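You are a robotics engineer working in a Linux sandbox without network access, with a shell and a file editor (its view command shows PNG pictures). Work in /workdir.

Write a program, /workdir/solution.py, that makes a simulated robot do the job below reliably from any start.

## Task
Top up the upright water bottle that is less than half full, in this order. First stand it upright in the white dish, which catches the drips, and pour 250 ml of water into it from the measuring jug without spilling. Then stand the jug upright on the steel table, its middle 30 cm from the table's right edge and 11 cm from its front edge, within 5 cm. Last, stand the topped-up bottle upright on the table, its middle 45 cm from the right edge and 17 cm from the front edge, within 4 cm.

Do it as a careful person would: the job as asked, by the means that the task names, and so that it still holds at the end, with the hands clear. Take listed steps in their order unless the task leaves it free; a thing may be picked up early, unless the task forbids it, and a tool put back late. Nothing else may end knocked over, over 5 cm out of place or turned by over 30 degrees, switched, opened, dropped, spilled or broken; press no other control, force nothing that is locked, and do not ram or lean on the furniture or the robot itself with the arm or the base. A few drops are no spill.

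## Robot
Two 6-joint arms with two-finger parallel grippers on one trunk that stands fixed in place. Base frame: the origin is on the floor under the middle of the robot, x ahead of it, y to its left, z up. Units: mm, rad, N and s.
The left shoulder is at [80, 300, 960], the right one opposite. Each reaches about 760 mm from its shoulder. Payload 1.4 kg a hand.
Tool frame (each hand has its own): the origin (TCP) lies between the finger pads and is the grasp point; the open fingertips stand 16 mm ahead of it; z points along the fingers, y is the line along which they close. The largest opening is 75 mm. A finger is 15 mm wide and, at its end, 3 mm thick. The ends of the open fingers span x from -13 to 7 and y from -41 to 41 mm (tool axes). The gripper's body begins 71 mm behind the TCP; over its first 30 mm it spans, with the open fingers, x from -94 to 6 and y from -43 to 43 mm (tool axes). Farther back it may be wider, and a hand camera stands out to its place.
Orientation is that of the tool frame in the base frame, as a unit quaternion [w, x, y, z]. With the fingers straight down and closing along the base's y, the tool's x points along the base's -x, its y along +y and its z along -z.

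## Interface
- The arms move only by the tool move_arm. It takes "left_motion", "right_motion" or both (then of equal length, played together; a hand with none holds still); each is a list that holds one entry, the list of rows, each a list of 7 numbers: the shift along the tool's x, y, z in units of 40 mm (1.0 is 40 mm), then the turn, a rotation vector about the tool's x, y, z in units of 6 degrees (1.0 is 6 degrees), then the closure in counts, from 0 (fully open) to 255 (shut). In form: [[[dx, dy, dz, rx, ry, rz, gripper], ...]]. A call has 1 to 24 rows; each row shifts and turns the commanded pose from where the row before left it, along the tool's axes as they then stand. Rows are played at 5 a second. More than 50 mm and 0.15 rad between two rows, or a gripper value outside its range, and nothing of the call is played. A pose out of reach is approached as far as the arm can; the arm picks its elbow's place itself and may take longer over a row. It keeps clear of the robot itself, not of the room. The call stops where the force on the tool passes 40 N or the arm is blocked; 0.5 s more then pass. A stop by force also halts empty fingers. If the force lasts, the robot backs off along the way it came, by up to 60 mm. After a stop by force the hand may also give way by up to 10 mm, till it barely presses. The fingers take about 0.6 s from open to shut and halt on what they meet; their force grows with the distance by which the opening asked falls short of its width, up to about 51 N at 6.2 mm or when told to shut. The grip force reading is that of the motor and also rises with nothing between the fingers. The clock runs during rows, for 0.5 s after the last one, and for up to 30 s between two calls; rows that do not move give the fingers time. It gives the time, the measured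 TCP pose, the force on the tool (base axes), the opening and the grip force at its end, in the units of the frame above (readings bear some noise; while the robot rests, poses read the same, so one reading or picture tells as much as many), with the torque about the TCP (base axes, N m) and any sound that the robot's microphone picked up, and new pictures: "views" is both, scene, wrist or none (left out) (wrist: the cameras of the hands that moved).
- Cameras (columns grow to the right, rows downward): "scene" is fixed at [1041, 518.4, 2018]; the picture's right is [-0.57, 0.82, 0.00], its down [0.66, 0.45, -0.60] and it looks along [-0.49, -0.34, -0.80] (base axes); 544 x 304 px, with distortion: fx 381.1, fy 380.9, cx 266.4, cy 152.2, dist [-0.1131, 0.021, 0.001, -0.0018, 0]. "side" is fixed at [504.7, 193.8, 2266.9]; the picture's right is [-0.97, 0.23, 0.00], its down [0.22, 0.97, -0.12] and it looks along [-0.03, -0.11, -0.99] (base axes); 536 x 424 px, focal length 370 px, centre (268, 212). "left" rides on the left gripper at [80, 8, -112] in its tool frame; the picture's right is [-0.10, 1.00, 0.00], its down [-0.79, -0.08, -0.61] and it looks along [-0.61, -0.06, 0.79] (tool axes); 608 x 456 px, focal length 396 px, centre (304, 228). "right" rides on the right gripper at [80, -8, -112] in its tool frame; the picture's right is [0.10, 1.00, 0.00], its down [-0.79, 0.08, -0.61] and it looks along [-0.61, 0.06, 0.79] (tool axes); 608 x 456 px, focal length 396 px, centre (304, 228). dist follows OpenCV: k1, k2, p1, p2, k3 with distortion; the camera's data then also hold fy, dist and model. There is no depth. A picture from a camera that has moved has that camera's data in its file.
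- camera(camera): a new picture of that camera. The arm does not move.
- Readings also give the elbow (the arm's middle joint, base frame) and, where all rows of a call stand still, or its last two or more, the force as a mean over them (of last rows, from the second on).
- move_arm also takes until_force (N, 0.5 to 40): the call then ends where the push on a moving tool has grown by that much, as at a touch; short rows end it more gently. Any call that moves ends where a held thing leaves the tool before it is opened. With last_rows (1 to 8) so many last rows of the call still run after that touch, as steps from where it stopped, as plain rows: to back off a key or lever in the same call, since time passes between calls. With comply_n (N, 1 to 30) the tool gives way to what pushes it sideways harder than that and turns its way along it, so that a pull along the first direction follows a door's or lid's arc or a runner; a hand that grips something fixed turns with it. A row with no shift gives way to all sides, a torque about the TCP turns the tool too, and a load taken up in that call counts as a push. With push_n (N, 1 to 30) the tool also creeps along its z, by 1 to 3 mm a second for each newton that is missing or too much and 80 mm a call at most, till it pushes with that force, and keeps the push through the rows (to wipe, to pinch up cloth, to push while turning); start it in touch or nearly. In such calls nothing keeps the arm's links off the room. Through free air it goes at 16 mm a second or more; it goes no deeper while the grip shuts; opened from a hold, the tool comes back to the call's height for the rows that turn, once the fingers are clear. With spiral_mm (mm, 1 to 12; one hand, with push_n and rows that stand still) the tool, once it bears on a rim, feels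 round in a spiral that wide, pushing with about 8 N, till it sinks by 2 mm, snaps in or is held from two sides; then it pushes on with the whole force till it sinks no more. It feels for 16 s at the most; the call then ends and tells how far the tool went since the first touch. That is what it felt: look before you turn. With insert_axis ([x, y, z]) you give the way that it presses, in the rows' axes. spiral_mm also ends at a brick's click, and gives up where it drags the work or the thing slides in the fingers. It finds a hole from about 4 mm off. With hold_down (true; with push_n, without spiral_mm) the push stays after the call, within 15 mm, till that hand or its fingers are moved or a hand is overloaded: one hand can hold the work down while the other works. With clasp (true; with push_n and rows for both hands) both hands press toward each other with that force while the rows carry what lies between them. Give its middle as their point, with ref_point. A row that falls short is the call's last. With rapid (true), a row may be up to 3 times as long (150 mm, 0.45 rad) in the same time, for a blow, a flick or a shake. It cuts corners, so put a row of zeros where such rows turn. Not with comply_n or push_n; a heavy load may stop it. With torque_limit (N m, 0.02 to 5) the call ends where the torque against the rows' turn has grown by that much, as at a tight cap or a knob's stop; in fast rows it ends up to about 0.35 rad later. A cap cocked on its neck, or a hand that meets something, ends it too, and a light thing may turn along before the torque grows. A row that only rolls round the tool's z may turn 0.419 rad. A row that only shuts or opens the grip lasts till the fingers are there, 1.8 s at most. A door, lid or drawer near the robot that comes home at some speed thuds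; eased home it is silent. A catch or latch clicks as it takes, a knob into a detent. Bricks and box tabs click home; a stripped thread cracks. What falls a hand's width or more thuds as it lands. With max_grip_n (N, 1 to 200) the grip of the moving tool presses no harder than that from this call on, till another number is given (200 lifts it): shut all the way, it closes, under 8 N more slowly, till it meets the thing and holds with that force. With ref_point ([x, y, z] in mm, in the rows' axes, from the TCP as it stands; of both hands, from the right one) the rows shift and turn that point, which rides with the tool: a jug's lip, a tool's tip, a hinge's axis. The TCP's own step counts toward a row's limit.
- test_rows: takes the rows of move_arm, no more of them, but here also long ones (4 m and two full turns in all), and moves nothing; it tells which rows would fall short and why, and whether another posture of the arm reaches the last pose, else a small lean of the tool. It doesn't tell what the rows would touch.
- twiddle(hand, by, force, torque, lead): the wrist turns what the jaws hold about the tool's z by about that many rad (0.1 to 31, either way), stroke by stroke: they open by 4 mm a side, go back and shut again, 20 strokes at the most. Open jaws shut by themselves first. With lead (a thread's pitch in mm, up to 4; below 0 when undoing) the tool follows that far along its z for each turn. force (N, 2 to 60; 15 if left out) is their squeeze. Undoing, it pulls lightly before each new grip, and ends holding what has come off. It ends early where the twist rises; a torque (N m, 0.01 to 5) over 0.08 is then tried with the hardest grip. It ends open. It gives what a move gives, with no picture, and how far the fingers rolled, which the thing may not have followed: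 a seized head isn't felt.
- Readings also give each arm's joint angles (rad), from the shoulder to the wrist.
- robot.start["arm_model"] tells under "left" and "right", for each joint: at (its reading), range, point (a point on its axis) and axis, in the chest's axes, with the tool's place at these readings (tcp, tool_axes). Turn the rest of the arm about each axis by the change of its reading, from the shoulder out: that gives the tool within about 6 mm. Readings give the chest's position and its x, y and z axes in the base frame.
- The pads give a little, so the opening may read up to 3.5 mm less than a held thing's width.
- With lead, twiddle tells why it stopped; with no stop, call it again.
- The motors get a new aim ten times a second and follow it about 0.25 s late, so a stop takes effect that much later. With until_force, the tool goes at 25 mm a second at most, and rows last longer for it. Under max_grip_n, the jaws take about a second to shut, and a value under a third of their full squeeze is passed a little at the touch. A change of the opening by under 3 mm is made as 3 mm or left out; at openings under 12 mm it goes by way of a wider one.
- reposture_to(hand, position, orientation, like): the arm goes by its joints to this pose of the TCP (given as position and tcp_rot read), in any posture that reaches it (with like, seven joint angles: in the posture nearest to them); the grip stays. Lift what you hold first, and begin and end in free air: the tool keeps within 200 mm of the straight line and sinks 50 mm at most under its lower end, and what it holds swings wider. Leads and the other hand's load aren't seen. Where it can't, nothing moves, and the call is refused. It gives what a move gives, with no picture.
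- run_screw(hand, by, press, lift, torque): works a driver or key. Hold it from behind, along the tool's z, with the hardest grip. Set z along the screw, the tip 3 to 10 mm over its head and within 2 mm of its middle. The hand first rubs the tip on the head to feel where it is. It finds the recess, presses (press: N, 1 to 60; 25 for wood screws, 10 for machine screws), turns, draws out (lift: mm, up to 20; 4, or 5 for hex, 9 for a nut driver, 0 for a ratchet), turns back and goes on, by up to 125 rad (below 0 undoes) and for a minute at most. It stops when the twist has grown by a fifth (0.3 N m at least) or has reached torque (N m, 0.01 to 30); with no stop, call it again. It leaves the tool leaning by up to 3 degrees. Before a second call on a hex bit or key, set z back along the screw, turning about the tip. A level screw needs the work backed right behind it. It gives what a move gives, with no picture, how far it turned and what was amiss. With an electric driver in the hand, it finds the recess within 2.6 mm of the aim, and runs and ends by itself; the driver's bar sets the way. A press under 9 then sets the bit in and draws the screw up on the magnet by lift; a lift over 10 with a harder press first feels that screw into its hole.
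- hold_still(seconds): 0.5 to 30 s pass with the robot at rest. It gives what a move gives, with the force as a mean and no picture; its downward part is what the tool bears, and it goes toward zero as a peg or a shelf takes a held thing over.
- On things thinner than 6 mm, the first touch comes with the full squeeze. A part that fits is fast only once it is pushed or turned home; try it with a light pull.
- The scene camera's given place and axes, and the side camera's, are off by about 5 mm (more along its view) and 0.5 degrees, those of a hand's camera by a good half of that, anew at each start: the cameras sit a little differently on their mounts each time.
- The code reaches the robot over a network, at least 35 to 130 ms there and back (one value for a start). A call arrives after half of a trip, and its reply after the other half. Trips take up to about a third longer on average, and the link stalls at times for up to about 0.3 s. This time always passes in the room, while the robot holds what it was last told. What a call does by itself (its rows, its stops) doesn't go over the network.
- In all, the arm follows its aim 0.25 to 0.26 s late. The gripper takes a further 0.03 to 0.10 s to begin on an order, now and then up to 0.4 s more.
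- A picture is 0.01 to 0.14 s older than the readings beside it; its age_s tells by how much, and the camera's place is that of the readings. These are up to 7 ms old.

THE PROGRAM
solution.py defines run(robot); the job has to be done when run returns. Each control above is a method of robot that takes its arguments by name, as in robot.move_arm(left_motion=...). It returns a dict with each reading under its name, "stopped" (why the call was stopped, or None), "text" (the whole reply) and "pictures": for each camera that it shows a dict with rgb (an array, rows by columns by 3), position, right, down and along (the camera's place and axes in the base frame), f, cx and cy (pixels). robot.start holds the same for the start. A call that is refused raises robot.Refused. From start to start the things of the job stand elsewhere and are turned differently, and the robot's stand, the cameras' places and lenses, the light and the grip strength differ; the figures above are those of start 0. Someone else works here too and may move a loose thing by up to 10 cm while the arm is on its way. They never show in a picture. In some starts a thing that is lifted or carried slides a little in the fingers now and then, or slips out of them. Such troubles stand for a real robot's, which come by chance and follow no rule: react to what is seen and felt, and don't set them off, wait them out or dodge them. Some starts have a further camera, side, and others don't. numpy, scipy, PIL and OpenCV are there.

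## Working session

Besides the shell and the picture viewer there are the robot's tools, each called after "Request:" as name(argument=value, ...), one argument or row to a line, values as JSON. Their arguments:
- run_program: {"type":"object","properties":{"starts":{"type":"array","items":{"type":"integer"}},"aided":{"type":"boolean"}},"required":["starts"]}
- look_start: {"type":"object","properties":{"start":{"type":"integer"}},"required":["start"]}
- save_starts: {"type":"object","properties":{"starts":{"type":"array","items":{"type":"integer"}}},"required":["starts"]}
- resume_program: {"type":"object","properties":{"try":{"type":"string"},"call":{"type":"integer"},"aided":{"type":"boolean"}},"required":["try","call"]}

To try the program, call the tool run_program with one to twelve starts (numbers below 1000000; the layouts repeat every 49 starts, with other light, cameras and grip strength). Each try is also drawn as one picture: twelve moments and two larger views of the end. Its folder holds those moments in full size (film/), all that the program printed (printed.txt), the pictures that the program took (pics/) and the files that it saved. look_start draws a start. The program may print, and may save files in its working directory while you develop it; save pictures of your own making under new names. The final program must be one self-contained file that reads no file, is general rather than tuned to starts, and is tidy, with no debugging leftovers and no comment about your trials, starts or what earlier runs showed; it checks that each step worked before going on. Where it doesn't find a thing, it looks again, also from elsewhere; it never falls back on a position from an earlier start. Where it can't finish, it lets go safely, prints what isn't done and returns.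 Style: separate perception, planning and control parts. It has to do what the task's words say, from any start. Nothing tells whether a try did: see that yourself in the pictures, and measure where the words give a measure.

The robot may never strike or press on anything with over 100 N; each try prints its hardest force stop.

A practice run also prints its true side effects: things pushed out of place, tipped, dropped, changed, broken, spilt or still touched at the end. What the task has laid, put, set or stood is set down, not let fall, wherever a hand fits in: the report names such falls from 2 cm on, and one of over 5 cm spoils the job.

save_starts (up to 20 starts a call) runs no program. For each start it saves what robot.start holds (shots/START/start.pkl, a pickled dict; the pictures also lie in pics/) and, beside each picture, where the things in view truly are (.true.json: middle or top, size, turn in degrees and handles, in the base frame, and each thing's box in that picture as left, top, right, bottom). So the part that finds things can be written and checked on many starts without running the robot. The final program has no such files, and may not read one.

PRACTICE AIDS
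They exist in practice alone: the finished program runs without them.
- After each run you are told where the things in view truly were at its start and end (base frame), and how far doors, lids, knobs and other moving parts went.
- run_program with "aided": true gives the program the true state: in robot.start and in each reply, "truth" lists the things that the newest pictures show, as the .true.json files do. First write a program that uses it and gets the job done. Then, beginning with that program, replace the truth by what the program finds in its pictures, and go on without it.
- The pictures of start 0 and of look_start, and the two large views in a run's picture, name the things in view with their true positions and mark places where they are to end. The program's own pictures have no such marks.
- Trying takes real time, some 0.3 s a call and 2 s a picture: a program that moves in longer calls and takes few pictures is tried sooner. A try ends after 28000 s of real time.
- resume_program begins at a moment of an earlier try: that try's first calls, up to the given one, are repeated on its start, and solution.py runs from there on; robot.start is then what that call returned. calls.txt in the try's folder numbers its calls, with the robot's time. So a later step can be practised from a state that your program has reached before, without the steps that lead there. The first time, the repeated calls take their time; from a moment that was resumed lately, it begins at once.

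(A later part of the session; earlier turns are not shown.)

View /workdir/runs/024_start214/film.png

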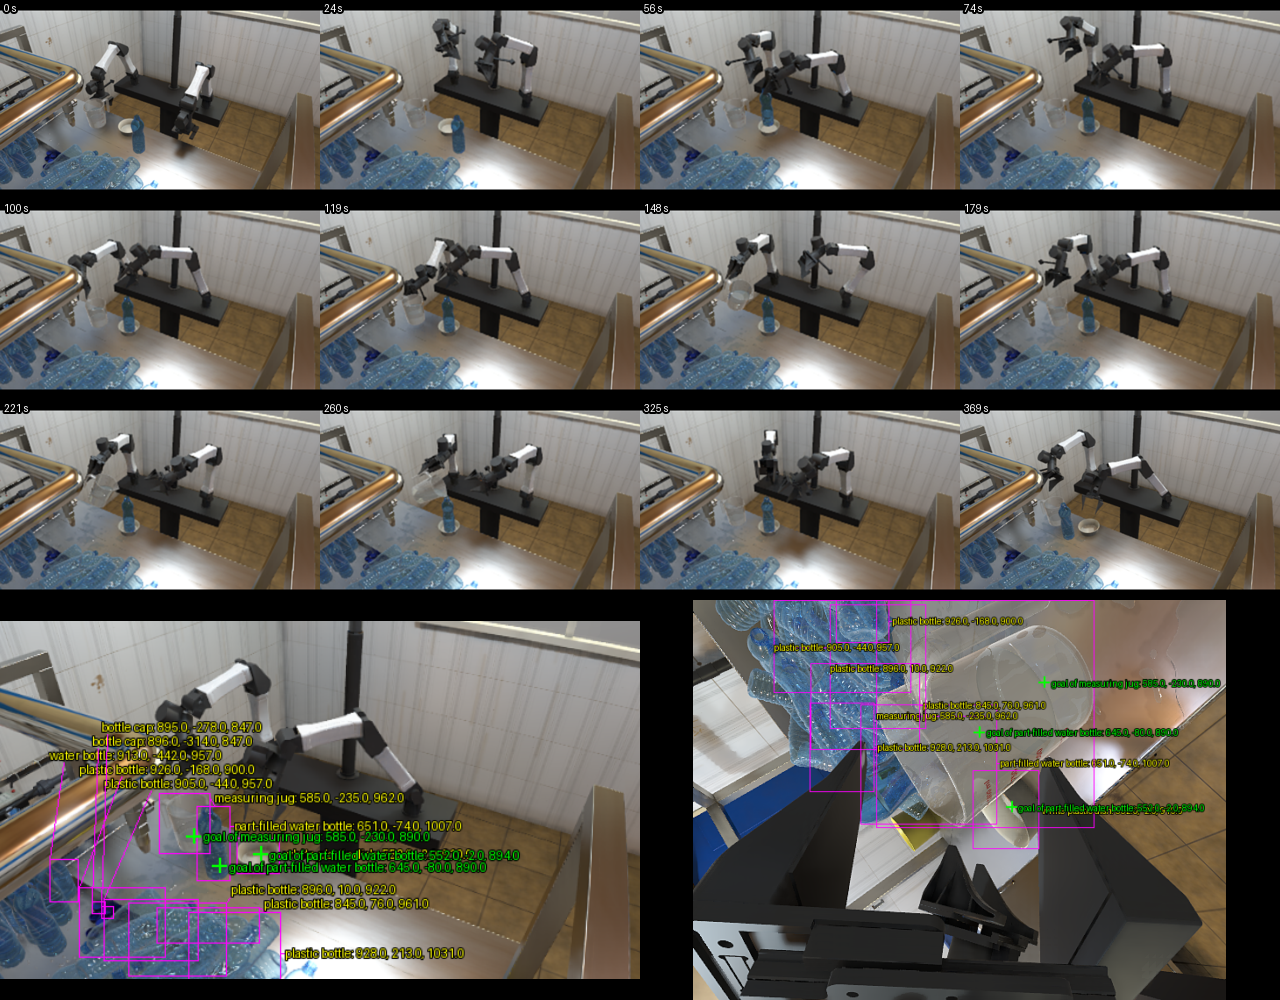

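```bash
cd /workdir; sed -n 87,260p runs/024_start214/log.txt | cut -c1-250
```

```text
 52   97.3   343s TAKE_JUG
 53   97.3   353s   l 3 travel<go<watch<take miss[1. 4. 4.] dq[-0.5 -0.6  0.1 -0.  -0.7  0.3] w74.8 g0.2 F[-7.  8. -7.] W0.0 lead0 
 54   99.6   367s   r 11 travel<go<take<take_jug miss[ 1. -1.  3.] dq[-0.3 -0.2 -0.3  0.1 -0.5 -0.2] w42.2 g0.0 F[ 0. -1.  3.] W0.0 lead0 
 55  102.8   369s      fit jug 0.49 sh1.00 su0.8
 55  102.8   369s      fit table 0.28 sh0.31 su0.5
 55  102.8   369s   pic l look<_sight<take<take_jug dish[558.  -2. 890.] err[ 6.  0. -0.] bottle[556.   1. 894.] err[7. 1. 0.] jug[ 594. -203.  890.] err[ 7. -0.  0.] dyaw-1 lv71
 56  102.8   373s   pic r glance<_sight<take<take_jug dish[558.  -2. 890.] err[ 6.  0. -0.] bottle[556.   1. 894.] err[7. 1. 0.] jug[ 594. -203.  890.] err[ 7. -0.  0.] dyaw-1 lv71
 57  102.8   384s   r 6 move<take<take_jug<g miss[-5.  1. -5.] dq[ 0.3 -0.4  1.   0.3  0.6  0.5] w42.2 g0.1 F[-6. -1.  0.] W0.0 lead3 
 58  105.7   388s      fit jug 0.53 sh0.95 su1.6
 58  105.7   388s      fit table 0.37 sh0.18 su0.7
 58  105.7   388s   pic l look<_sight<take<take_jug dish[558.  -2. 890.] err[ 6.  0. -0.] bottle[556.   1. 894.] err[7. 1. 0.] jug[ 594. -203.  890.] err[ 6. -0.  0.] dyaw-1 lv71
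 59  105.7   393s      fit jug 0.25 sh0.33 su0.9
 59  105.7   393s   pic r glance<_sight<take<take_jug dish[558.  -2. 890.] err[ 6. -0. -0.] bottle[556.   1. 894.] err[7. 1. 0.] jug[ 594. -203.  890.] err[ 6. -0.  0.] dyaw-0 lv71
 60  105.7   398s   r 2 move<take<take_jug<g miss[-4.  1. -6.] dq[ 0.3  0.   0.5  0.6  0.6 -0.1] w42.2 g0.1 F[-6. -0. -0.] W0.0 lead3 
 61  107.8   403s   r 1 settle<take<take_jug<g miss[-2.  0. -5.] dq[-0.   0.   0.3  0.7 -0.3 -0.1] w42.2 g0.0 F[-8. -1. -2.] W0.0 lead7 
 62  108.7   408s   r 1 settle<take<take_jug<g miss[-1. -1. -4.] dq[-0.2  0.   0.1  0.7 -0.5 -0.1] w42.2 g0.1 F[-5.  1. -2.] W0.0 lead11 
 63  109.5   413s   r 1 settle<take<take_jug<g miss[ 1. -0. -0.] dq[-0.   0.1 -0.  -0.2 -0.1 -0.3] w42.2 g0.0 F[-4.  0. -0.] W0.0 lead13 
 64  110.4   425s   r 5 take<take_jug<g<attempt miss[2. 1. 2.] dq[-0.   0.1 -0.3 -0.3 -0.3 -0.1] w9.9 g54.0 F[-2. -0. -0.] W0.0 lead13 
 65  112.5   433s   r rep lift<take_jug<g<attempt miss[2. 1. 2.] dq[-0.   0.1 -0.3 -0.4 -0.3 -0.1] w9.9 g54.4 F[-3.  0.  0.] W7.3 lead94 
 66  113.3   438s   r rep lift<take_jug<g<attempt miss[2. 1. 2.] dq[-0.   0.1 -0.3 -0.4 -0.4 -0.1] w9.9 g54.0 F[-8. -0. -3.] W7.3 lead94 
 67  114.1   445s   r rep lift<take_jug<g<attempt miss[3. 1. 4.] dq[-0.   0.1 -0.4 -0.5 -0.3 -0. ] w9.9 g54.2 F[-8. -1. -4.] W7.3 lead94 
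 68  115.0   455s   r rep lift<take_jug<g<attempt miss[3. 1. 5.] dq[-0.   0.  -0.4 -0.6 -0.4 -0. ] w9.9 g53.9 F[-5. -0. -7.] W7.3 lead94 
 69  115.8   462s   r rep lift<take_jug<g<attempt miss[3. 1. 5.] dq[-0.   0.  -0.4 -0.7 -0.3 -0. ] w9.9 g53.8 F[ 1.  0. -7.] W7.3 lead94 
 70  116.7   471s   r rep move<lead<lift<take_jug miss[  2.  -0. -32.] dq[ 0.   3.6  3.4 -7.   0.1 -0.3] w9.9 g54.3 F[ -3.  -1. -10.] W7.3 lead97 
 71  117.5   479s   r rep move<lead<lift<take_jug miss[  4.   0. -21.] dq[ 0.   2.9  2.  -5.1  0.1 -0.3] w9.9 g54.4 F[  0.   0. -12.] W7.3 lead97 
 72  118.3   484s   r rep move<lead<lift<take_jug miss[ 5.  0. -4.] dq[ 0.   1.4 -0.3 -1.6 -0.  -0.3] w9.9 g53.9 F[  0.  -0. -11.] W7.3 lead97 
 73  119.2   489s      fit jug 0.54 sh0.97 su2.6
 73  119.2   489s      fit table 0.52 sh0.12 su0.1
 73  119.2   489s   pic l look<check<lift<take_jug dish[558.  -2. 890.] err[ 6. -0. -0.] bottle[556.   1. 894.] err[7. 1. 0.] jug*[ 611. -204.  926.] err[ 6. -0.  1.] dyaw-2 tilt1/1 lv71
 73  119.2   489s POUR
 74  119.2   513s   l rep travel<go<watch<_watch miss[  48. -146.  -16.] dq[ 24.5  31.7 -41.8  26.   31.1   4.9] w74.8 g0.1 F[ 4. -3.  4.] W0.0 lead0 
 75  122.0   522s   l rep travel<go<watch<_watch miss[ 39. -70.  -2.] dq[ 12.6  16.6 -21.8  13.6  15.7   2.6] w74.8 g0.0 F[ 4. -2.  4.] W0.0 lead0 
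 76  123.1   532s   l rep travel<go<watch<_watch miss[ 1. -1.  1.] dq[ 0.1  0.4 -0.7  0.4  0.1  0.2] w74.8 g0.0 F[ 4. -2.  4.] W0.0 lead0 
 77  124.1   535s      fit bottle 0.42 sh0.82 su0.7
 77  124.1   535s      fit jug 0.48 sh0.70 su1.1
 77  124.1   535s   pic l look<check<_check_bottle<_approach dish[558.  -2. 890.] err[ 6.  0. -0.] bottle[555.  -0. 894.] err[ 6. -0.  0.] jug*[ 610. -204.  925.] err[ 5.  1. -1.] dyaw-2 tilt1/1 lv71
 78  124.1   548s   r rep move<lead<carry<_approach miss[ -28.  -97. -174.] dq[ -7.6  -6.5  46.5 -38.3  14.5  31.4] w9.9 g54.6 F[  0.   0. -12.] W7.3 lead95 
 79  125.9   558s   r rep move<lead<carry<_approach miss[ -22.  -88. -157.] dq[ -6.9  -6.6  43.3 -35.9  12.9  27.8] w9.9 g54.3 F[ -3.  -1. -12.] W7.3 lead95 
 80  126.8   565s   r rep move<lead<carry<_approach miss[ -16.  -75. -133.] dq[ -6.   -6.9  39.4 -33.2  11.   25.3] w21.4 g4.6 F[-0.  1. -9.] W7.3 lead95 
 81  127.7   600s   r rep move<lead<carry<_approach miss[ -17.  -68. -127.] dq[ -5.2  -6.9  36.3 -28.4  10.1  21.6] w8.8 g54.2 F[ -1.   0. -13.] W7.3 lead95 
 82  128.5   651s   r rep move<lead<carry<_approach miss[ -12.  -63. -102.] dq[ -4.9  -6.9  32.2 -25.9   8.7  18.7] w8.8 g54.3 F[ -2.   0. -13.] W7.3 lead95 
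 83  129.4   697s   r rep move<lead<carry<_approach miss[-10. -52. -82.] dq[ -4.   -6.7  28.  -22.4   7.4  15.7] w8.8 g54.2 F[-4. -1. -9.] W7.3 lead95 
 84  130.3   737s   r rep move<lead<carry<_approach miss[ -9. -44. -58.] dq[ -3.4  -6.7  23.  -17.9   5.7  12.7] w8.8 g54.3 F[ 2.  0. -5.] W7.3 lead95 
 85  131.2   774s   r rep move<lead<carry<_approach miss[ -7. -34. -40.] dq[ -2.6  -5.7  18.  -14.2   4.4   9.7] w8.8 g53.7 F[ -8.  -2. -12.] W7.3 lead95 
 86  132.1   811s   r rep move<lead<carry<_approach miss[ -4. -22. -24.] dq[ -1.7  -4.3  12.7 -10.4   2.9   6.6] w8.8 g54.5 F[-10.  -3. -14.] W7.3 lead95 
 87  132.9   852s   r rep move<lead<carry<_approach miss[ -1. -13.  -8.] dq[-1.  -2.4  6.5 -5.8  1.8  3.9] w8.8 g54.0 F[ -8.  -2. -12.] W7.3 lead95 
 88  133.8   891s   r rep move<lead<carry<_approach miss[-0. -2.  9.] dq[-0.2 -0.3 -0.3 -0.8  0.2  0.8] w8.8 g54.0 F[-10.  -4. -16.] W7.3 lead95 
 89  134.7   930s   r rep settle<carry<_approach<run miss[-0. -1.  6.] dq[-0.  -0.2 -0.3 -0.4  0.2  0.4] w8.8 g54.0 F[-3. -1. -6.] W7.3 lead89 
 90  135.6   940s   r rep settle<carry<_approach<run miss[-0.  0.  5.] dq[-0.  -0.2 -0.3 -0.3 -0.3 -0. ] w8.8 g53.8 F[-2. -0. -6.] W7.3 lead85 
 91  136.4   948s      fit bottle 0.44 sh0.81 su0.3
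 91  136.4   949s   pic l look<check<_check_bottle<_approach dish[558.  -2. 890.] err[ 6.  0. -0.] bottle[555.  -0. 894.] err[ 6. -0.  0.] jug*[ 609. -155. 1088.] err[-25.   3.  10.] dyaw12 tilt28/32 lv71
 92  136.4   972s   l rep travel<go<watch<_watch miss[60. 95. 34.] dq[-30.6 -18.6   6.1   8.3 -59.   -2.8] w74.8 g0.0 F[-3.  3. -1.] W0.0 lead0 
 93  139.1   981s   l rep travel<go<watch<_watch miss[50. 47. 12.] dq[-15.2  -9.3   3.2   4.  -29.1  -1.6] w74.8 g0.1 F[0. 2. 1.] W0.0 lead0 
 94  140.1   994s   l rep travel<go<watch<_watch miss[-1.  2. -2.] dq[-0.  -0.4  0.7  0.3 -0.1 -0.1] w74.8 g0.1 F[-0.  1. -0.] W0.0 lead0 
 95  141.1  1000s      fit bottle 0.33 sh0.82 su1.3
 95  141.1  1002s   pic l look<check<_check_bottle<_approach dish[557.  -2. 890.] err[ 5.  0. -0.] bottle[555.   0. 894.] err[6. 0. 0.] jug*[ 609. -155. 1088.] err[-25.   3.  11.] dyaw12 tilt28/32 lv71
 96  141.1  1026s   l rep travel<go<watch<_watch miss[ 42. -60. -31.] dq[  2.2  16.1  -0.7 -15.    7.3 -12.6] w74.8 g0.0 F[-0. -1.  2.] W0.0 lead0 
 97  144.5  1034s   l rep travel<go<watch<_watch miss[-1.  1.  3.] dq[ 0.2 -0.2 -0.2 -0.1  0.2 -0.1] w74.8 g0.0 F[-1.  1.  0.] W0.0 lead0 
 98  145.5  1041s      fit bottle 0.41 sh0.80 su0.9
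 98  145.5  1042s      fit table 0.46 sh0.16 su0.6
 98  145.5  1042s   pic l look<check<_check_bottle<_approach dish[557.  -2. 890.] err[ 5. -0. -0.] bottle[555.  -0. 894.] err[6. 0. 0.] jug*[ 610. -155. 1087.] err[-25.   3.   9.] dyaw12 tilt28/32 lv71
 99  145.5  1066s   l rep travel<go<watch<_watch miss[42. 79.  9.] dq[   8.9    5.4   -5.9    2.1   26.4 -118.6] w74.8 g0.0 F[-1.  0.  0.] W0.0 lead0 
100  148.3  1076s   l rep travel<go<watch<_watch miss[39. 70. -1.] dq[   7.9    4.9   -5.5    1.9   23.1 -103.9] w74.8 g0.0 F[-1. -0.  3.] W0.0 lead0 
101  149.2  1083s   l rep travel<go<watch<_watch miss[ 34.  60. -12.] dq[  6.8   4.1  -4.3   1.5  19.8 -89.4] w74.8 g0.0 F[-1.  1. -2.] W0.0 lead0 
102  150.1  1091s   l rep travel<go<watch<_watch miss[ 29.  48. -17.] dq[  5.7   3.7  -4.1   1.5  16.7 -74.5] w74.8 g0.1 F[ 0. -3.  2.] W0.0 lead0 
103  151.0  1098s   l rep travel<go<watch<_watch miss[ 22.  37. -20.] dq[  4.6   2.8  -3.1   1.2  13.4 -59.6] w74.8 g0.0 F[ 1. -3.  3.] W0.0 lead0 
104  151.9  1105s   l rep travel<go<watch<_watch miss[ 16.  25. -21.] dq[  3.4   2.3  -2.3   1.1   9.9 -44.7] w74.8 g0.0 F[ 0. -2.  2.] W0.0 lead0 
105  152.8  1113s   l rep travel<go<watch<_watch miss[ 10.  14. -15.] dq[  2.5   1.7  -1.9   0.9   7.  -29.8] w74.8 g0.1 F[-0. -3.  3.] W0.0 lead0 
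106  153.8  1118s   l rep travel<go<watch<_watch miss[ 4.  6. -9.] dq[  1.4   0.9  -1.1   0.7   3.5 -15.4] w74.8 g0.1 F[-0. -1. -0.] W0.0 lead0 
107  154.7  1126s   l rep travel<go<watch<_watch miss[-0. -1.  1.] dq[ 0.2  0.3 -0.5  0.4  0.1 -0.6] w74.8 g0.1 F[-0. -4.  4.] W0.0 lead0 
108  155.6  1132s      fit bottle 0.38 sh0.81 su0.8
108  155.6  1133s   pic l look<check<_check_bottle<_approach dish[557.  -2. 890.] err[ 5. -0. -0.] bottle[555.  -0. 894.] err[ 6. -0.  0.] jug*[ 609. -155. 1087.] err[-25.   2.  10.] dyaw12 tilt28/32 lv71
108  155.6  1133s RAISED Setback("the jug's lip is not to be seen") _approach<run<pour<g
108  155.6  1133s FREE_HANDS
109  155.6  1145s   r rep move<lead<free<attempt miss[ 0. -0.  0.] dq[ 0.   0.  -0.   0.   0.  -0.1] w8.8 g53.7 F[-3. -1. -9.] W7.3 lead86 
110  157.5  1167s   r rep move<lead<carry<free miss[ 49.  96. 166.] dq[  7.1   8.2 -45.9  34.9 -14.7 -30.9] w8.8 g53.4 F[13.  4. -0.] W7.3 lead89 
111  158.5  1190s   r rep move<lead<carry<free miss[ 46.  85. 150.] dq[  6.2   6.1 -39.7  30.7 -13.6 -27.9] w8.8 g54.2 F[ 8.  3. -3.] W7.3 lead89 
112  159.3  1196s   r rep move<lead<carry<free miss[ 42.  76. 134.] dq[  5.6   4.7 -34.1  26.6 -12.1 -25. ] w8.8 g53.7 F[ 6.  0. -4.] W7.3 lead89 
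113  160.2  1202s   r rep move<lead<carry<free miss[ 38.  66. 117.] dq[  4.9   3.2 -28.3  22.  -10.6 -22.2] w8.8 g54.1 F[-0.  0. -7.] W7.3 lead89 
114  161.1  1208s   r rep move<lead<carry<free miss[34. 56. 98.] dq[  4.3   2.4 -23.7  18.8  -8.9 -19.1] w8.8 g53.8 F[ 7.  2. -3.] W7.3 lead89 
115  162.0  1215s   r rep move<lead<carry<free miss[30. 47. 82.] dq[  3.6   1.7 -19.4  15.3  -7.4 -16.3] w8.8 g53.8 F[ 6.  1. -5.] W7.3 lead89 
116  162.9  1223s   r rep move<lead<carry<free miss[28. 38. 68.] dq[  2.8   1.2 -15.   10.6  -6.2 -12.7] w0.0 g19.9 F[ 4.  1. -3.] W7.3 lead89 
117  163.8  1281s   r rep move<lead<carry<free miss[ 30.  41. 132.] dq[  2.9  -1.8 -16.2   4.   -6.3 -11.3] w0.0 g41.1 F[0. 0. 3.] W7.3 lead89 stopped (right hand): the held thing left the tool; the commanded pose is now the measured one
118  164.4  1345s   r rep free<attempt<<genexpr><free_hands miss[0. 0. 0.] dq[0. 0. 0. 0. 0. 0.] w0.0 g42.2 F[-1. -0. -0.] W7.3 lead0 
119  165.3  1395s   r 1 free<attempt<<genexpr><free_hands miss[0. 0. 0.] dq[0. 0. 0. 0. 0. 0.] w0.0 g41.7 F[-0. -1. -1.] W0.0 lead0 
120  166.1  1459s   r 2 let_go<free<attempt<<genexpr> miss[0. 0. 0.] dq[0. 0. 0. 0. 0. 0.] w41.8 g0.0 F[-0.  0.  1.] W0.0 lead0 
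121  167.5  1473s   r 6 move<let_go<free<attempt miss[ 3. -1. -1.] dq[-0.4  0.6 -0.3 -0.3 -0.6  0.1] w41.8 g0.0 F[6. 2. 3.] W0.0 lead0 
121  169.4  1473s FIND_THINGS
122  169.4  1504s   r 16 travel<go<view<seek miss[-2. -1.  2.] dq[ 0.  -0.6  0.5 -0.2  0.2  0.3] w74.8 g0.0 F[-6. -0. -6.] W0.0 lead0 
123  173.5  1515s      fit dish 0.42 sh0.43 su0.5
123  173.5  1515s      fit bottle 0.63 sh0.42 su0.3
123  173.5  1516s      fit jug 0.49 sh0.82 su0.3
123  173.5  1517s   pic r look<seek<find_things<g dish[557.  -2. 890.] err[ 5. -0. -0.] bottle[555.  -0. 894.] err[ 6. -0.  0.] jug?[ 582. -205.  890.] err[ 5. -1.  0.] dyaw0 lv71
124  173.5  1556s   l 8 travel<go<view<seek miss[-2.  0. -0.] dq[ 0.3 -0.5  0.6 -0.3  0.5 -0.8] w74.8 g0.1 F[-8.  4. -6.] W0.0 lead0 
125  178.5  1569s      fit jug 0.51 sh0.99 su0.7
125  178.5  1569s      fit table 0.55 sh0.15 su0.1
125  178.5  1569s   pic l look<seek<find_things<g dish[557.  -2. 890.] err[ 5. -0. -0.] bottle[555.   0. 894.] err[6. 0. 0.] jug[ 582. -205.  890.] err[ 5. -0. -0.] dyaw0 lv71
125  178.5  1569s TAKE_JUG
126  178.5  1588s   l 3 travel<go<watch<take miss[-3. -1.  1.] dq[ 0.5 -0.6  0.4 -0.2  0.9 -0.2] w74.8 g0.2 F[-3.  1. -2.] W0.0 lead0 
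127  181.1  1620s   r 17 travel<go<take<take_jug miss[ 1. -1. -2.] dq[-0.2  0.3 -0.2  0.3 -0.5 -0.6] w41.8 g0.0 F[ 2. -1.  1.] W0.0 lead0 
128  185.6  1627s      fit jug 0.48 sh0.98 su0.8
128  185.6  1627s      fit table 0.33 sh0.26 su0.5
128  185.6  1627s   pic l look<_sight<take<take_jug dish[557.  -2. 890.] err[ 5. -0. -0.] bottle[555.   0. 894.] err[6. 0. 0.] jug[ 582. -205.  890.] err[ 5. -0. -0.] dyaw0 lv71
129  185.6  1638s   pic r glance<_sight<take<take_jug dish[557.  -2. 890.] err[ 5. -0. -0.] bottle[555.   0. 894.] err[6. 0. 0.] jug[ 582. -205.  890.] err[ 5. -0. -0.] dyaw0 lv71
130  185.6  1653s   r 6 move<take<take_jug<g miss[-5.  1.  0.] dq[ 0.3 -1.   1.   0.3  0.5  0.7] w41.8 g0.1 F[-6.  0.  1.] W0.0 lead2 
131  188.4  1669s      fit jug 0.53 sh0.76 su0.7
131  188.4  1669s      fit table 0.43 sh0.15 su0.5
131  188.4  1669s   pic l look<_sight<take<take_jug dish[557.  -2. 890.] err[ 5. -0. -0.] bottle[555.   0. 894.] err[6. 0. 0.] jug[ 582. -205.  890.] err[ 5. -0. -1.] dyaw-1 lv71
132  188.4  1684s      fit jug 0.18 sh0.34 su1.7
132  188.4  1684s   pic r glance<_sight<take<take_jug dish[557.  -2. 890.] err[ 5. -0. -0.] bottle[555.   0. 894.] err[6. 0. 0.] jug[ 582. -205.  890.] err[ 5. -0.  0.] dyaw-1 lv71
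133  188.4  1703s   r 2 move<take<take_jug<g miss[-2.  1. -4.] dq[ 0.2  0.1  0.4 -0.1  0.5  0.1] w41.8 g0.1 F[-5. -0. -0.] W0.0 lead4 
134  190.4  1712s   r 1 settle<take<take_jug<g miss[-1. -0. -3.] dq[-0.1  0.2  0.2  0.  -0.2  0.1] w41.8 g0.0 F[-3. -0. -2.] W0.0 lead6 
135  191.3  1719s   r 1 settle<take<take_jug<g miss[ 0.  0. -2.] dq[ 0.   0.2 -0.3  0.6 -0.1 -0. ] w41.8 g0.1 F[-2. -0.  1.] W0.0 lead8 
136  192.2  1738s   r 5 take<take_jug<g<attempt miss[ 1.  1. -1.] dq[ 0.   0.2 -0.4  0.5 -0.5 -0.1] w9.9 g53.4 F[-3.  1. -0.] W0.0 lead8 
137  194.2  1747s   r rep lift<take_jug<g<attempt miss[ 1.  2. -1.] dq[ 0.   0.2 -0.4  0.4 -0.6 -0. ] w9.9 g53.8 F[-7. -0. -2.] W7.3 lead89 
138  195.1  1756s   r rep lift<take_jug<g<attempt miss[1. 2. 1.] dq[ 0.   0.1 -0.4  0.3 -0.7  0.1] w9.9 g53.8 F[-4. -1. -2.] W7.3 lead89 
139  195.9  1763s   r rep lift<take_jug<g<attempt miss[2. 1. 1.] dq[-0.1  0.1 -0.4  0.2 -0.7  0.1] w9.9 g53.8 F[-4.  1. -5.] W7.3 lead89 
140  196.7  1771s   r rep lift<take_jug<g<attempt miss[2. 2. 2.] dq[ 0.   0.1 -0.4  0.  -0.5  0.3] w9.9 g54.1 F[-5. -1. -7.] W7.3 lead89 
141  197.6  1779s   r rep lift<take_jug<g<attempt miss[2. 2. 3.] dq[ 0.  -0.  -0.4 -0.1 -0.6  0.3] w9.9 g53.8 F[-2. -1. -8.] W7.3 lead89 
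142  198.4  1792s   r rep move<lead<lift<take_jug miss[  3.   0. -28.] dq[-0.1  3.3  2.7 -5.8 -0.2 -0.2] w9.9 g53.7 F[  0.   1. -12.] W7.3 lead90 
143  199.3  1798s   r rep move<lead<lift<take_jug miss[ 4.  0. -4.] dq[-0.1  1.1 -0.5 -0.7 -0.2 -0.2] w9.9 g54.1 F[ -0.   0. -13.] W7.3 lead90 
144  200.1  1807s      fit jug 0.48 sh0.84 su2.7
144  200.1  1807s      fit table 0.39 sh0.12 su0.7
144  200.1  1807s   pic l look<check<lift<take_jug dish[557.  -2. 890.] err[ 5.  0. -0.] bottle[555.   0. 894.] err[6. 0. 0.] jug*[ 597. -207.  925.] err[ 3.  1. -0.] dyaw-1 tilt1/1 lv71
144  200.1  1807s POUR
145  200.1  1829s   l rep travel<go<watch<_watch miss[ -25. -120.   -2.] dq[17.  -3.6  3.2 -2.5 20.3 38.9] w74.8 g0.1 F[ 0. -0. -1.] W0.0 lead0 
146  202.8  1835s   l rep travel<go<watch<_watch miss[-11. -60.  -0.] dq[ 8.3 -1.8  1.4 -1.   9.9 18.9] w74.8 g0.1 F[-1. -1.  1.] W0.0 lead0 
147  203.7  1842s   l rep travel<go<watch<_watch miss[-1. -0.  0.] dq[ 0.1 -0.1 -0.2  0.6  0.5 -0.2] w74.8 g0.2 F[-8. -2. -5.] W0.0 lead0 
148  204.7  1853s      fit bottle 0.36 sh0.81 su1.4
148  204.7  1854s      fit jug 0.47 sh0.43 su0.9
148  204.7  1854s   pic l look<check<_check_bottle<_approach dish[557.  -2. 890.] err[ 5. -0. -0.] bottle[554.   0. 894.] err[5. 0. 0.] jug*[ 597. -206.  924.] err[ 3.  1. -1.] dyaw-2 tilt1/1 lv72
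149  204.7  1866s   r rep move<lead<carry<_approach miss[ -39.  -98. -176.] dq[ -7.7  -8.8  49.3 -38.   13.8  30.5] w9.9 g54.0 F[  3.   0. -10.] W7.3 lead90 
150  206.4  1873s   r rep move<lead<carry<_approach miss[ -33.  -89. -157.] dq[ -6.9  -9.   45.8 -35.3  12.6  27.2] w9.9 g53.7 F[ -3.  -2. -12.] W7.3 lead90 
151  207.2  1882s   r rep move<lead<carry<_approach miss[ -28.  -80. -138.] dq[ -6.3  -9.3  42.  -31.9  11.   24.2] w9.9 g53.9 F[ 6.  1. -8.] W7.3 lead90 
152  208.1  1890s   r rep move<lead<carry<_approach miss[ -24.  -72. -119.] dq[ -5.7  -9.3  38.4 -29.    9.4  21.2] w9.9 g53.9 F[ -0.  -0. -10.] W7.3 lead90 
153  209.0  1901s   r rep move<lead<carry<_approach miss[-20. -61. -96.] dq[ -4.8  -9.3  34.2 -26.1   8.2  18.1] w9.9 g54.1 F[ -6.  -1. -13.] W7.3 lead90 
154  209.9  1908s   r rep move<lead<carry<_approach miss[-18. -53. -73.] dq[ -4.1  -9.1  29.5 -22.2   6.6  15.1] w9.9 g53.2 F[ -7.  -1. -12.] W7.3 lead90 
155  210.7  1917s   r rep move<lead<carry<_approach miss[-14. -44. -58.] dq[ -3.4  -7.9  24.5 -18.2   5.6  12.1] w9.9 g53.9 F[-12.  -2. -13.] W7.3 lead90 
156  211.6  1924s   r rep move<lead<carry<_approach miss[-10. -33. -39.] dq[ -2.5  -6.7  19.1 -14.4   4.2   9. ] w9.9 g53.8 F[ -5.  -2. -11.] W7.3 lead90 
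157  212.5  1931s   r rep move<lead<carry<_approach miss[ -7. -23. -21.] dq[ -1.7  -5.1  13.1 -10.    2.9   6.1] w9.9 g53.4 F[-11.  -2. -13.] W7.3 lead90 
158  213.4  1937s   r rep move<lead<carry<_approach miss[ -4. -13.  -6.] dq[-1.2 -3.1  6.7 -5.3  1.1  3.5] w9.9 g53.8 F[-10.  -3. -15.] W7.3 lead90 
159  214.3  1943s   r rep move<lead<carry<_approach miss[-1. -3. 10.] dq[-0.2 -0.7  0.1 -1.   0.2  0.5] w9.9 g53.9 F[ -7.  -2. -12.] W7.3 lead90 
160  215.2  1951s   r rep settle<carry<_approach<run miss[-0. -2.  6.] dq[-0.2 -0.3 -0.2 -0.3 -0.1 -0. ] w9.9 g54.0 F[-12.  -3. -16.] W7.3 lead83 
161  216.1  1958s   r rep settle<carry<_approach<run miss[-0.  1.  3.] dq[ 0.  -0.  -0.3 -0.1 -0.1 -0. ] w9.9 g54.0 F[-4. -2. -9.] W7.3 lead79 
162  216.9  1962s      fit bottle 0.40 sh0.81 su1.3
162  216.9  1962s      fit jug 0.39 sh0.95 su1.8
162  216.9  1963s   pic l look<check<_check_bottle<_approach dish[557.  -2. 890.] err[ 5. -0. -0.] bottle[554.   0. 894.] err[5. 0. 0.] jug*[ 613. -156. 1088.] err[ 5.  0. -7.] dyaw-1 tilt29/29 lv72
163  216.9  1982s   l rep travel<go<watch<_watch miss[30. 19.  8.] dq[ -7.8  16.7 -21.7  15.  -20.9 -14.1] w74.8 g0.1 F[6. 0. 4.] W0.0 lead0 
164  219.8  1990s   l rep travel<go<watch<_watch miss[ 1. -0.  1.] dq[-0.1  0.5 -0.8  0.5 -0.4 -0.4] w74.8 g0.1 F[3. 0. 3.] W0.0 lead0 
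165  220.9  1996s      fit bottle 0.36 sh0.81 su0.7
165  220.9  1997s      fit jug 0.40 sh0.76 su0.9
165  220.9  1997s   pic l look<check<_check_bottle<_approach dish[557.  -2. 890.] err[ 5. -0. -0.] bottle[554.   0. 894.] err[5. 0. 0.] jug*[ 613. -157. 1087.] err[ 5. -1. -7.] dyaw-1 tilt29/29 lv72
166  220.9  2011s   r rep move<lead<_aim<_close_in miss[ 3.  3. -5.] dq[ 0.   1.1 -1.2  0.9 -0.8 -0.6] w9.9 g54.0 F[ 5.  1. -3.] W7.3 lead78 
167  223.0  2023s   r rep move<lead<_aim<_close_in miss[  4.   3. -10.] dq[ 0.2  1.4 -0.9  0.8 -0.1 -0.4] w9.9 g53.8 F[ 4.  1. -6.] W7.3 lead81 
168  223.8  2041s   r rep move<lead<_aim<_close_in miss[ 2.  1. -5.] dq[ 0.1  0.6 -0.3  0.4  0.1  0.1] w9.9 g54.1 F[ 9.  2. -1.] W7.3 lead86 
169  224.7  2050s      fit bottle 0.34 sh0.81 su0.6
169  224.7  2050s      fit jug 0.45 sh0.74 su1.1
169  224.7  2050s   pic l _track<_close_in<run<pour dish[557.  -2. 890.] err[ 5. -0. -0.] bottle[554.   0. 894.] err[5. 0. 0.] jug*[ 598. -120. 1057.] err[ 5. -2. -7.] dyaw-0 tilt28/28 lv72
169  224.7  2050s _STREAM
170  224.7  2055s      fit bottle 0.33 sh0.81 su0.5
170  224.7  2055s      fit jug 0.46 sh0.74 su0.8
170  224.7  2055s    POUR tilt 28.0/27.9 dry 0 water 950 poured 0 flow 25.9 lip [ 1.2 -2.9 24.7]
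170  224.7  2055s   pic l _track<_look<look<_stream dish[557.  -2. 890.] err[ 5. -0. -0.] bottle[554.   0. 894.] err[5. 0. 0.] jug*[ 598. -121. 1056.] err[ 6. -2. -7.] dyaw-0 tilt28/28 lv72
171  224.7  2070s   r rep move<lead<_aim<_stream miss[ 0.  3. -2.] dq[ 0.3  0.4 -0.5  0.5  0.   0.2] w9.9 g53.8 F[ 6.  2. -3.] W7.3 lead88 
172  226.0  2077s      fit bottle 0.33 sh0.81 su0.4
172  226.0  2078s      fit jug 0.46 sh0.74 su0.9
172  226.0  2078s    POUR tilt 28.0/27.7 dry 0 water 940 poured 25 flow 16.1 lip [-1.  -0.7 22.8]
172  226.0  2078s   pic l _track<_look<look<_stream dish[557.  -2. 890.] err[ 5. -0. -0.] bottle[554.  -0. 894.] err[5. 0. 0.] jug*[ 598. -123. 1054.] err[ 7. -4. -7.] dyaw-0 tilt28/28 lv80
173  226.0  2087s   r rep move<lead<_aim<_stream miss[ 1.  1. -4.] dq[-0.1  0.1  0.5 -0.3 -0.3  0.3] w9.9 g54.0 F[ 6.  2. -4.] W7.1 lead86 
174  227.1  2094s      fit bottle 0.34 sh0.81 su0.4
174  227.1  2094s      fit jug 0.44 sh0.73 su0.3
174  227.1  2094s    POUR tilt 29.3/28.9 dry 0 water 836 poured 0 flow 0.0 lip [-3.5 -0.7 20.3]
174  227.1  2094s   pic l _track<_look<look<_stream dish[557.  -2. 890.] err[ 5. -0. -0.] bottle[554.  -0. 894.] err[5. 0. 0.] jug*[ 599. -127. 1054.] err[ 7. -3. -8.] dyaw-0 tilt29/29 lv72
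175  227.1  2103s   r rep move<lead<_aim<_stream miss[ 1. -2. -4.] dq[-0.3 -0.2  1.1 -0.8 -0.3  0.2] w9.9 g54.0 F[ -2.  -2. -12.] W7.3 lead91 
```

```bash
cd /workdir; grep -E 'POUR tilt|pic l _track' runs/024_start214/log.txt | sed -E 's/dish\[[^]]*\] err\[[^]]*\]//' | cut -c1-210
```

```text
169  224.7  2050s   pic l _track<_close_in<run<pour  bottle[554.   0. 894.] err[5. 0. 0.] jug*[ 598. -120. 1057.] err[ 5. -2. -7.] dyaw-0 tilt28/28 lv72
170  224.7  2055s    POUR tilt 28.0/27.9 dry 0 water 950 poured 0 flow 25.9 lip [ 1.2 -2.9 24.7]
170  224.7  2055s   pic l _track<_look<look<_stream  bottle[554.   0. 894.] err[5. 0. 0.] jug*[ 598. -121. 1056.] err[ 6. -2. -7.] dyaw-0 tilt28/28 lv72
172  226.0  2078s    POUR tilt 28.0/27.7 dry 0 water 940 poured 25 flow 16.1 lip [-1.  -0.7 22.8]
172  226.0  2078s   pic l _track<_look<look<_stream  bottle[554.  -0. 894.] err[5. 0. 0.] jug*[ 598. -123. 1054.] err[ 7. -4. -7.] dyaw-0 tilt28/28 lv80
174  227.1  2094s    POUR tilt 29.3/28.9 dry 0 water 836 poured 0 flow 0.0 lip [-3.5 -0.7 20.3]
174  227.1  2094s   pic l _track<_look<look<_stream  bottle[554.  -0. 894.] err[5. 0. 0.] jug*[ 599. -127. 1054.] err[ 7. -3. -8.] dyaw-0 tilt29/29 lv72
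176  228.1  2110s    POUR tilt 30.6/30.4 dry 0 water 866 poured 19 flow 8.0 lip [-1.5 -0.  24.3]
176  228.1  2110s   pic l _track<_look<look<_stream  bottle[554.  -0. 894.] err[5. 0. 0.] jug*[ 598. -128. 1062.] err[ 6. -2. -8.] dyaw0 tilt30/31 lv78
178  229.2  2123s    POUR tilt 31.9/31.9 dry 0 water 852 poured 22 flow 8.5 lip [-0.4  0.5 22.1]
178  229.2  2123s   pic l _track<_look<look<_stream  bottle[554.  -0. 894.] err[5. 0. 0.] jug*[ 598. -129. 1063.] err[ 6. -3. -9.] dyaw-1 tilt32/32 lv79
180  230.3  2135s    POUR tilt 33.1/33.0 dry 0 water 780 poured 0 flow 0.0 lip [-1.6  0.2 20.9]
180  230.3  2135s   pic l _track<_look<look<_stream  bottle[554.  -0. 894.] err[5. 0. 0.] jug*[ 598. -132. 1064.] err[ 6. -3. -9.] dyaw0 tilt33/33 lv72
182  231.3  2155s    POUR tilt 34.3/34.1 dry 0 water 760 poured 0 flow 0.0 lip [ 0.7  0.7 21.5]
182  231.3  2155s   pic l _track<_look<look<_stream  bottle[554.  -0. 894.] err[5. 0. 0.] jug*[ 598. -131. 1068.] err[  7.  -4. -12.] dyaw-1 tilt34/35 lv72
184  232.4  2209s    POUR tilt 35.5/35.4 dry 0 water 742 poured 0 flow 0.0 lip [ 1.3  0.6 21.8]
184  232.4  2209s   pic l _track<_look<look<_stream  bottle[554.  -0. 894.] err[5. 0. 0.] jug*[ 599. -132. 1071.] err[ 7. -3. -9.] dyaw-1 tilt35/36 lv72
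186  233.4  2275s    POUR tilt 36.6/36.4 dry 0 water 722 poured 0 flow 0.0 lip [ 0.3  0.4 26.3]
186  233.4  2275s   pic l _track<_look<look<_stream  bottle[554.  -0. 894.] err[5. 0. 0.] jug*[ 601. -134. 1078.] err[  7.  -4. -10.] dyaw-0 tilt36/37 lv72
188  234.5  2332s    POUR tilt 37.8/37.8 dry 0 water 704 poured 0 flow 0.0 lip [ 1.   1.2 25. ]
188  234.5  2332s   pic l _track<_look<look<_stream  bottle[554.  -0. 894.] err[5. 0. 0.] jug*[ 601. -135. 1080.] err[  7.  -3. -10.] dyaw-0 tilt38/38 lv72
190  235.5  2386s    POUR tilt 38.9/38.9 dry 0 water 684 poured 0 flow 0.0 lip [ 0.   1.5 22.7]
190  235.5  2386s   pic l _track<_look<look<_stream  bottle[554.  -0. 894.] err[5. 0. 0.] jug*[ 601. -137. 1081.] err[  7.  -5. -10.] dyaw-0 tilt39/39 lv72
192  236.6  2441s    POUR tilt 39.9/39.8 dry 0 water 666 poured 0 flow 0.0 lip [ 0.7  0.9 25.7]
192  236.6  2441s   pic l _track<_look<look<_stream  bottle[554.  -0. 894.] err[5. 0. 0.] jug*[ 601. -138. 1086.] err[  8.  -4. -10.] dyaw-1 tilt40/40 lv72
194  237.7  2505s    POUR tilt 41.0/41.0 dry 0 water 646 poured 0 flow 0.0 lip [ 0.6  0.5 21.2]
194  237.7  2505s   pic l _track<_look<look<_stream  bottle[554.  -0. 894.] err[5. 0. 0.] jug*[ 602. -139. 1085.] err[  8.  -4. -11.] dyaw-0 tilt41/41 lv72
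196  238.7  2554s    POUR tilt 42.0/41.9 dry 0 water 628 poured 0 flow 0.0 lip [ 0.3  1.2 18.8]
196  238.7  2554s   pic l _track<_look<look<_stream  bottle[554.  -0. 894.] err[5. 0. 0.] jug*[ 602. -140. 1085.] err[  9.  -5. -12.] dyaw-1 tilt42/42 lv72
198  239.7  2605s    POUR tilt 43.0/42.9 dry 0 water 608 poured 0 flow 0.0 lip [ 1.8  0.1 16.3]
198  239.7  2605s   pic l _track<_look<look<_stream  bottle[554.  -0. 894.] err[5. 0. 0.] jug*[ 602. -140. 1085.] err[  8.  -5. -12.] dyaw-1 tilt43/43 lv72
200  240.8  2645s    POUR tilt 44.0/44.0 dry 0 water 590 poured 0 flow 0.0 lip [ 1.   0.4 14.6]
200  240.8  2645s   pic l _track<_look<look<_stream  bottle[554.  -0. 894.] err[5. 0. 0.] jug*[ 603. -141. 1086.] err[  8.  -5. -12.] dyaw-1 tilt44/44 lv72
202  241.9  2687s    POUR tilt 44.9/44.9 dry 0 water 614 poured 16 flow 7.2 lip [ 0.6  0.5 13.1]
202  241.9  2687s   pic l _track<_look<look<_stream  bottle[554.  -0. 894.] err[5. 0. 0.] jug*[ 603. -143. 1087.] err[  8.  -5. -12.] dyaw-1 tilt45/45 lv77
204  242.9  2726s    POUR tilt 45.9/45.9 dry 0 water 608 poured 23 flow 8.9 lip [ 1.   0.4 14.2]
204  242.9  2726s   pic l _track<_look<look<_stream  bottle[554.  -0. 894.] err[5. 0. 0.] jug*[ 603. -143. 1091.] err[  8.  -6. -11.] dyaw-1 tilt46/46 lv79
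206  244.0  2767s    POUR tilt 46.8/46.8 dry 0 water 592 poured 26 flow 9.1 lip [-0.8  0.4 12.7]
206  244.0  2767s   pic l _track<_look<look<_stream  bottle[554.  -0. 894.] err[5. 0. 0.] jug*[ 604. -145. 1091.] err[  9.  -7. -12.] dyaw-1 tilt47/47 lv80
208  245.0  2824s    POUR tilt 47.7/47.6 dry 0 water 544 poured 9 flow 5.6 lip [-1.4  0.9 11.1]
208  245.0  2824s   pic l _track<_look<look<_stream  bottle[554.  -0. 894.] err[5. 0. 0.] jug*[ 603. -147. 1092.] err[  8.  -6. -13.] dyaw-0 tilt48/48 lv75
210  246.1  2915s    POUR tilt 48.5/48.5 dry 0 water 532 poured 13 flow 6.6 lip [ 0.3 -0.1 12.5]
210  246.1  2915s   pic l _track<_look<look<_stream  bottle[554.  -0. 894.] err[5. 0. 0.] jug*[ 604. -146. 1096.] err[ 10.  -7. -13.] dyaw-1 tilt48/49 lv76
212  247.1  3006s    POUR tilt 49.3/49.5 dry 0 water 524 poured 18 flow 8.0 lip [ 1.2 -0.1 12.8]
212  247.1  3006s   pic l _track<_look<look<_stream  bottle[554.  -0. 894.] err[5. 0. 0.] jug*[ 605. -145. 1099.] err[  9.  -7. -12.] dyaw-1 tilt49/50 lv78
214  248.2  3092s    POUR tilt 50.2/50.1 dry 0 water 520 poured 28 flow 9.5 lip [ 0.3  0.5 11.5]
214  248.2  3092s   pic l _track<_look<look<_stream  bottle[554.  -0. 894.] err[5. 0. 0.] jug*[ 605. -147. 1099.] err[  9.  -6. -12.] dyaw-1 tilt50/51 lv81
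216  249.2  3181s    POUR tilt 51.0/50.9 dry 0 water 516 poured 38 flow 10.9 lip [-1.3  0.1  9.8]
216  249.2  3181s   pic l _track<_look<look<_stream  bottle[554.  -0. 894.] err[5. 0. 0.] jug*[ 605. -149. 1100.] err[ 10.  -7. -14.] dyaw-0 tilt51/51 lv84
218  250.2  3270s    POUR tilt 51.8/52.0 dry 0 water 520 poured 55 flow 12.5 lip [-2.6 -0.7 11.9]
218  250.2  3270s   pic l _track<_look<look<_stream  bottle[554.  -0. 894.] err[5. 0. 0.] jug*[ 607. -150. 1105.] err[  9.  -8. -13.] dyaw-1 tilt52/52 lv90
220  251.2  3350s    POUR tilt 52.6/52.3 dry 0 water 516 poured 68 flow 13.3 lip [-2.7 -0.7 12.3]
220  251.2  3350s   pic l _track<_look<look<_stream  bottle[554.  -0. 894.] err[5. 0. 0.] jug*[ 607. -150. 1106.] err[  9.  -8. -13.] dyaw-1 tilt52/53 lv94
222  252.3  3426s    POUR tilt 53.4/53.6 dry 0 water 516 poured 85 flow 13.7 lip [-4.8 -0.1  9.2]
222  252.3  3426s   pic l _track<_look<look<_stream  bottle[554.  -0. 894.] err[5. 0. 0.] jug*[ 607. -153. 1107.] err[  9.  -7. -14.] dyaw-1 tilt54/54 lv100
224  253.3  3497s    POUR tilt 54.2/54.1 dry 0 water 516 poured 102 flow 14.4 lip [-3.8  0.3 10.4]
224  253.3  3497s   pic l _track<_look<look<_stream  bottle[554.  -0. 894.] err[5. 0. 0.] jug*[ 607. -153. 1109.] err[  9.  -7. -13.] dyaw-1 tilt54/55 lv105
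226  254.3  3585s    POUR tilt 55.0/55.3 dry 0 water 516 poured 119 flow 14.9 lip [-4.5 -0.2  8.1]
226  254.3  3585s   pic l _track<_look<look<_stream  bottle[554.  -0. 894.] err[5. 0. 0.] jug*[ 607. -154. 1110.] err[  9.  -8. -14.] dyaw-1 tilt55/56 lv112
228  255.4  3670s    POUR tilt 55.9/55.8 dry 0 water 518 poured 140 flow 14.9 lip [-4.8 -0.1  8.8]
228  255.4  3670s   pic l _track<_look<look<_stream  bottle[554.  -0. 894.] err[5. 0. 0.] jug*[ 607. -154. 1113.] err[ 10.  -8. -13.] dyaw-1 tilt56/56 lv120
230  256.4  3756s    POUR tilt 56.7/56.4 dry 0 water 518 poured 157 flow 15.3 lip [-3.1  0.3  9.1]
230  256.4  3756s   pic l _track<_look<look<_stream  bottle[554.  -0. 894.] err[5. 0. 0.] jug*[ 606. -153. 1114.] err[ 10.  -8. -14.] dyaw-1 tilt56/57 lv128
232  257.5  3836s    POUR tilt 57.6/57.6 dry 0 water 520 poured 179 flow 15.1 lip [-4.5  1.1  7.9]
232  257.5  3836s   pic l _track<_look<look<_stream  bottle[554.  -0. 894.] err[5. 0. 0.] jug*[ 607. -155. 1117.] err[ 10.  -8. -14.] dyaw-0 tilt58/58 lv138
234  258.5  3905s    POUR tilt 58.5/58.5 dry 0 water 522 poured 199 flow 15.5 lip [-4.   1.1  8.2]
234  258.5  3905s   pic l _track<_look<look<_stream  bottle[554.  -0. 894.] err[5. 0. 0.] jug*[ 606. -155. 1119.] err[  9.  -9. -14.] dyaw-1 tilt59/59 lv147
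236  259.6  3981s    POUR tilt 59.4/59.2 dry 0 water 520 poured 216 flow 15.3 lip [-3.5  1.3  6.9]
236  259.6  3981s   pic l _track<_look<look<_stream  bottle[554.  -0. 894.] err[5. 0. 0.] jug*[ 606. -155. 1120.] err[ 10.  -9. -14.] dyaw-0 tilt59/60 lv155
238  260.6  4049s    POUR tilt 59.6/59.8 dry 0 water 522 poured 232 flow 12.1 lip [-5.6 -0.6  9.1]
238  260.6  4049s   pic l _track<_look<look<_stream  bottle[554.  -0. 894.] err[5. 0. 0.] jug*[ 609. -156. 1124.] err[ 10.  -9. -14.] dyaw-0 tilt60/60 lv161
240  261.7  4110s    POUR tilt 59.6/59.7 dry 0 water 528 poured 250 flow 9.0 lip [-4.1 -0.7  9.6]
240  261.7  4110s   pic l _track<_look<look<_stream  bottle[554.  -0. 894.] err[5. 0. 0.] jug*[ 608. -154. 1124.] err[  9.  -9. -15.] dyaw-0 tilt60/60 lv167
244  264.4  4256s    POUR tilt 52.6/52.6 dry 0 water 528 poured 250 flow 0.0 lip [-2.3 -4.6 15.2]
244  264.4  4256s   pic l _track<_look<look<_pause  bottle[554.  -0. 894.] err[5. 0. 0.] jug*[ 610. -149. 1110.] err[ 11.  -9. -13.] dyaw-1 tilt53/53 lv167
246  265.5  4313s    POUR tilt 52.6/52.6 dry 0 water 530 poured 252 flow 0.0 lip [-1.9 -2.3 11.1]
246  265.5  4313s   pic l _track<_look<look<_pause  bottle[554.  -0. 894.] err[5. 0. 0.] jug*[ 608. -150. 1106.] err[ 11.  -9. -14.] dyaw-1 tilt53/53 lv168
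```

```bash
cd /workdir; export OMP_NUM_THREADS=1 OPENBLAS_NUM_THREADS=1; timeout 100 python3 rec.py 024_start214 2 77 91 95 98 && echo ok
```

```text
ok
```

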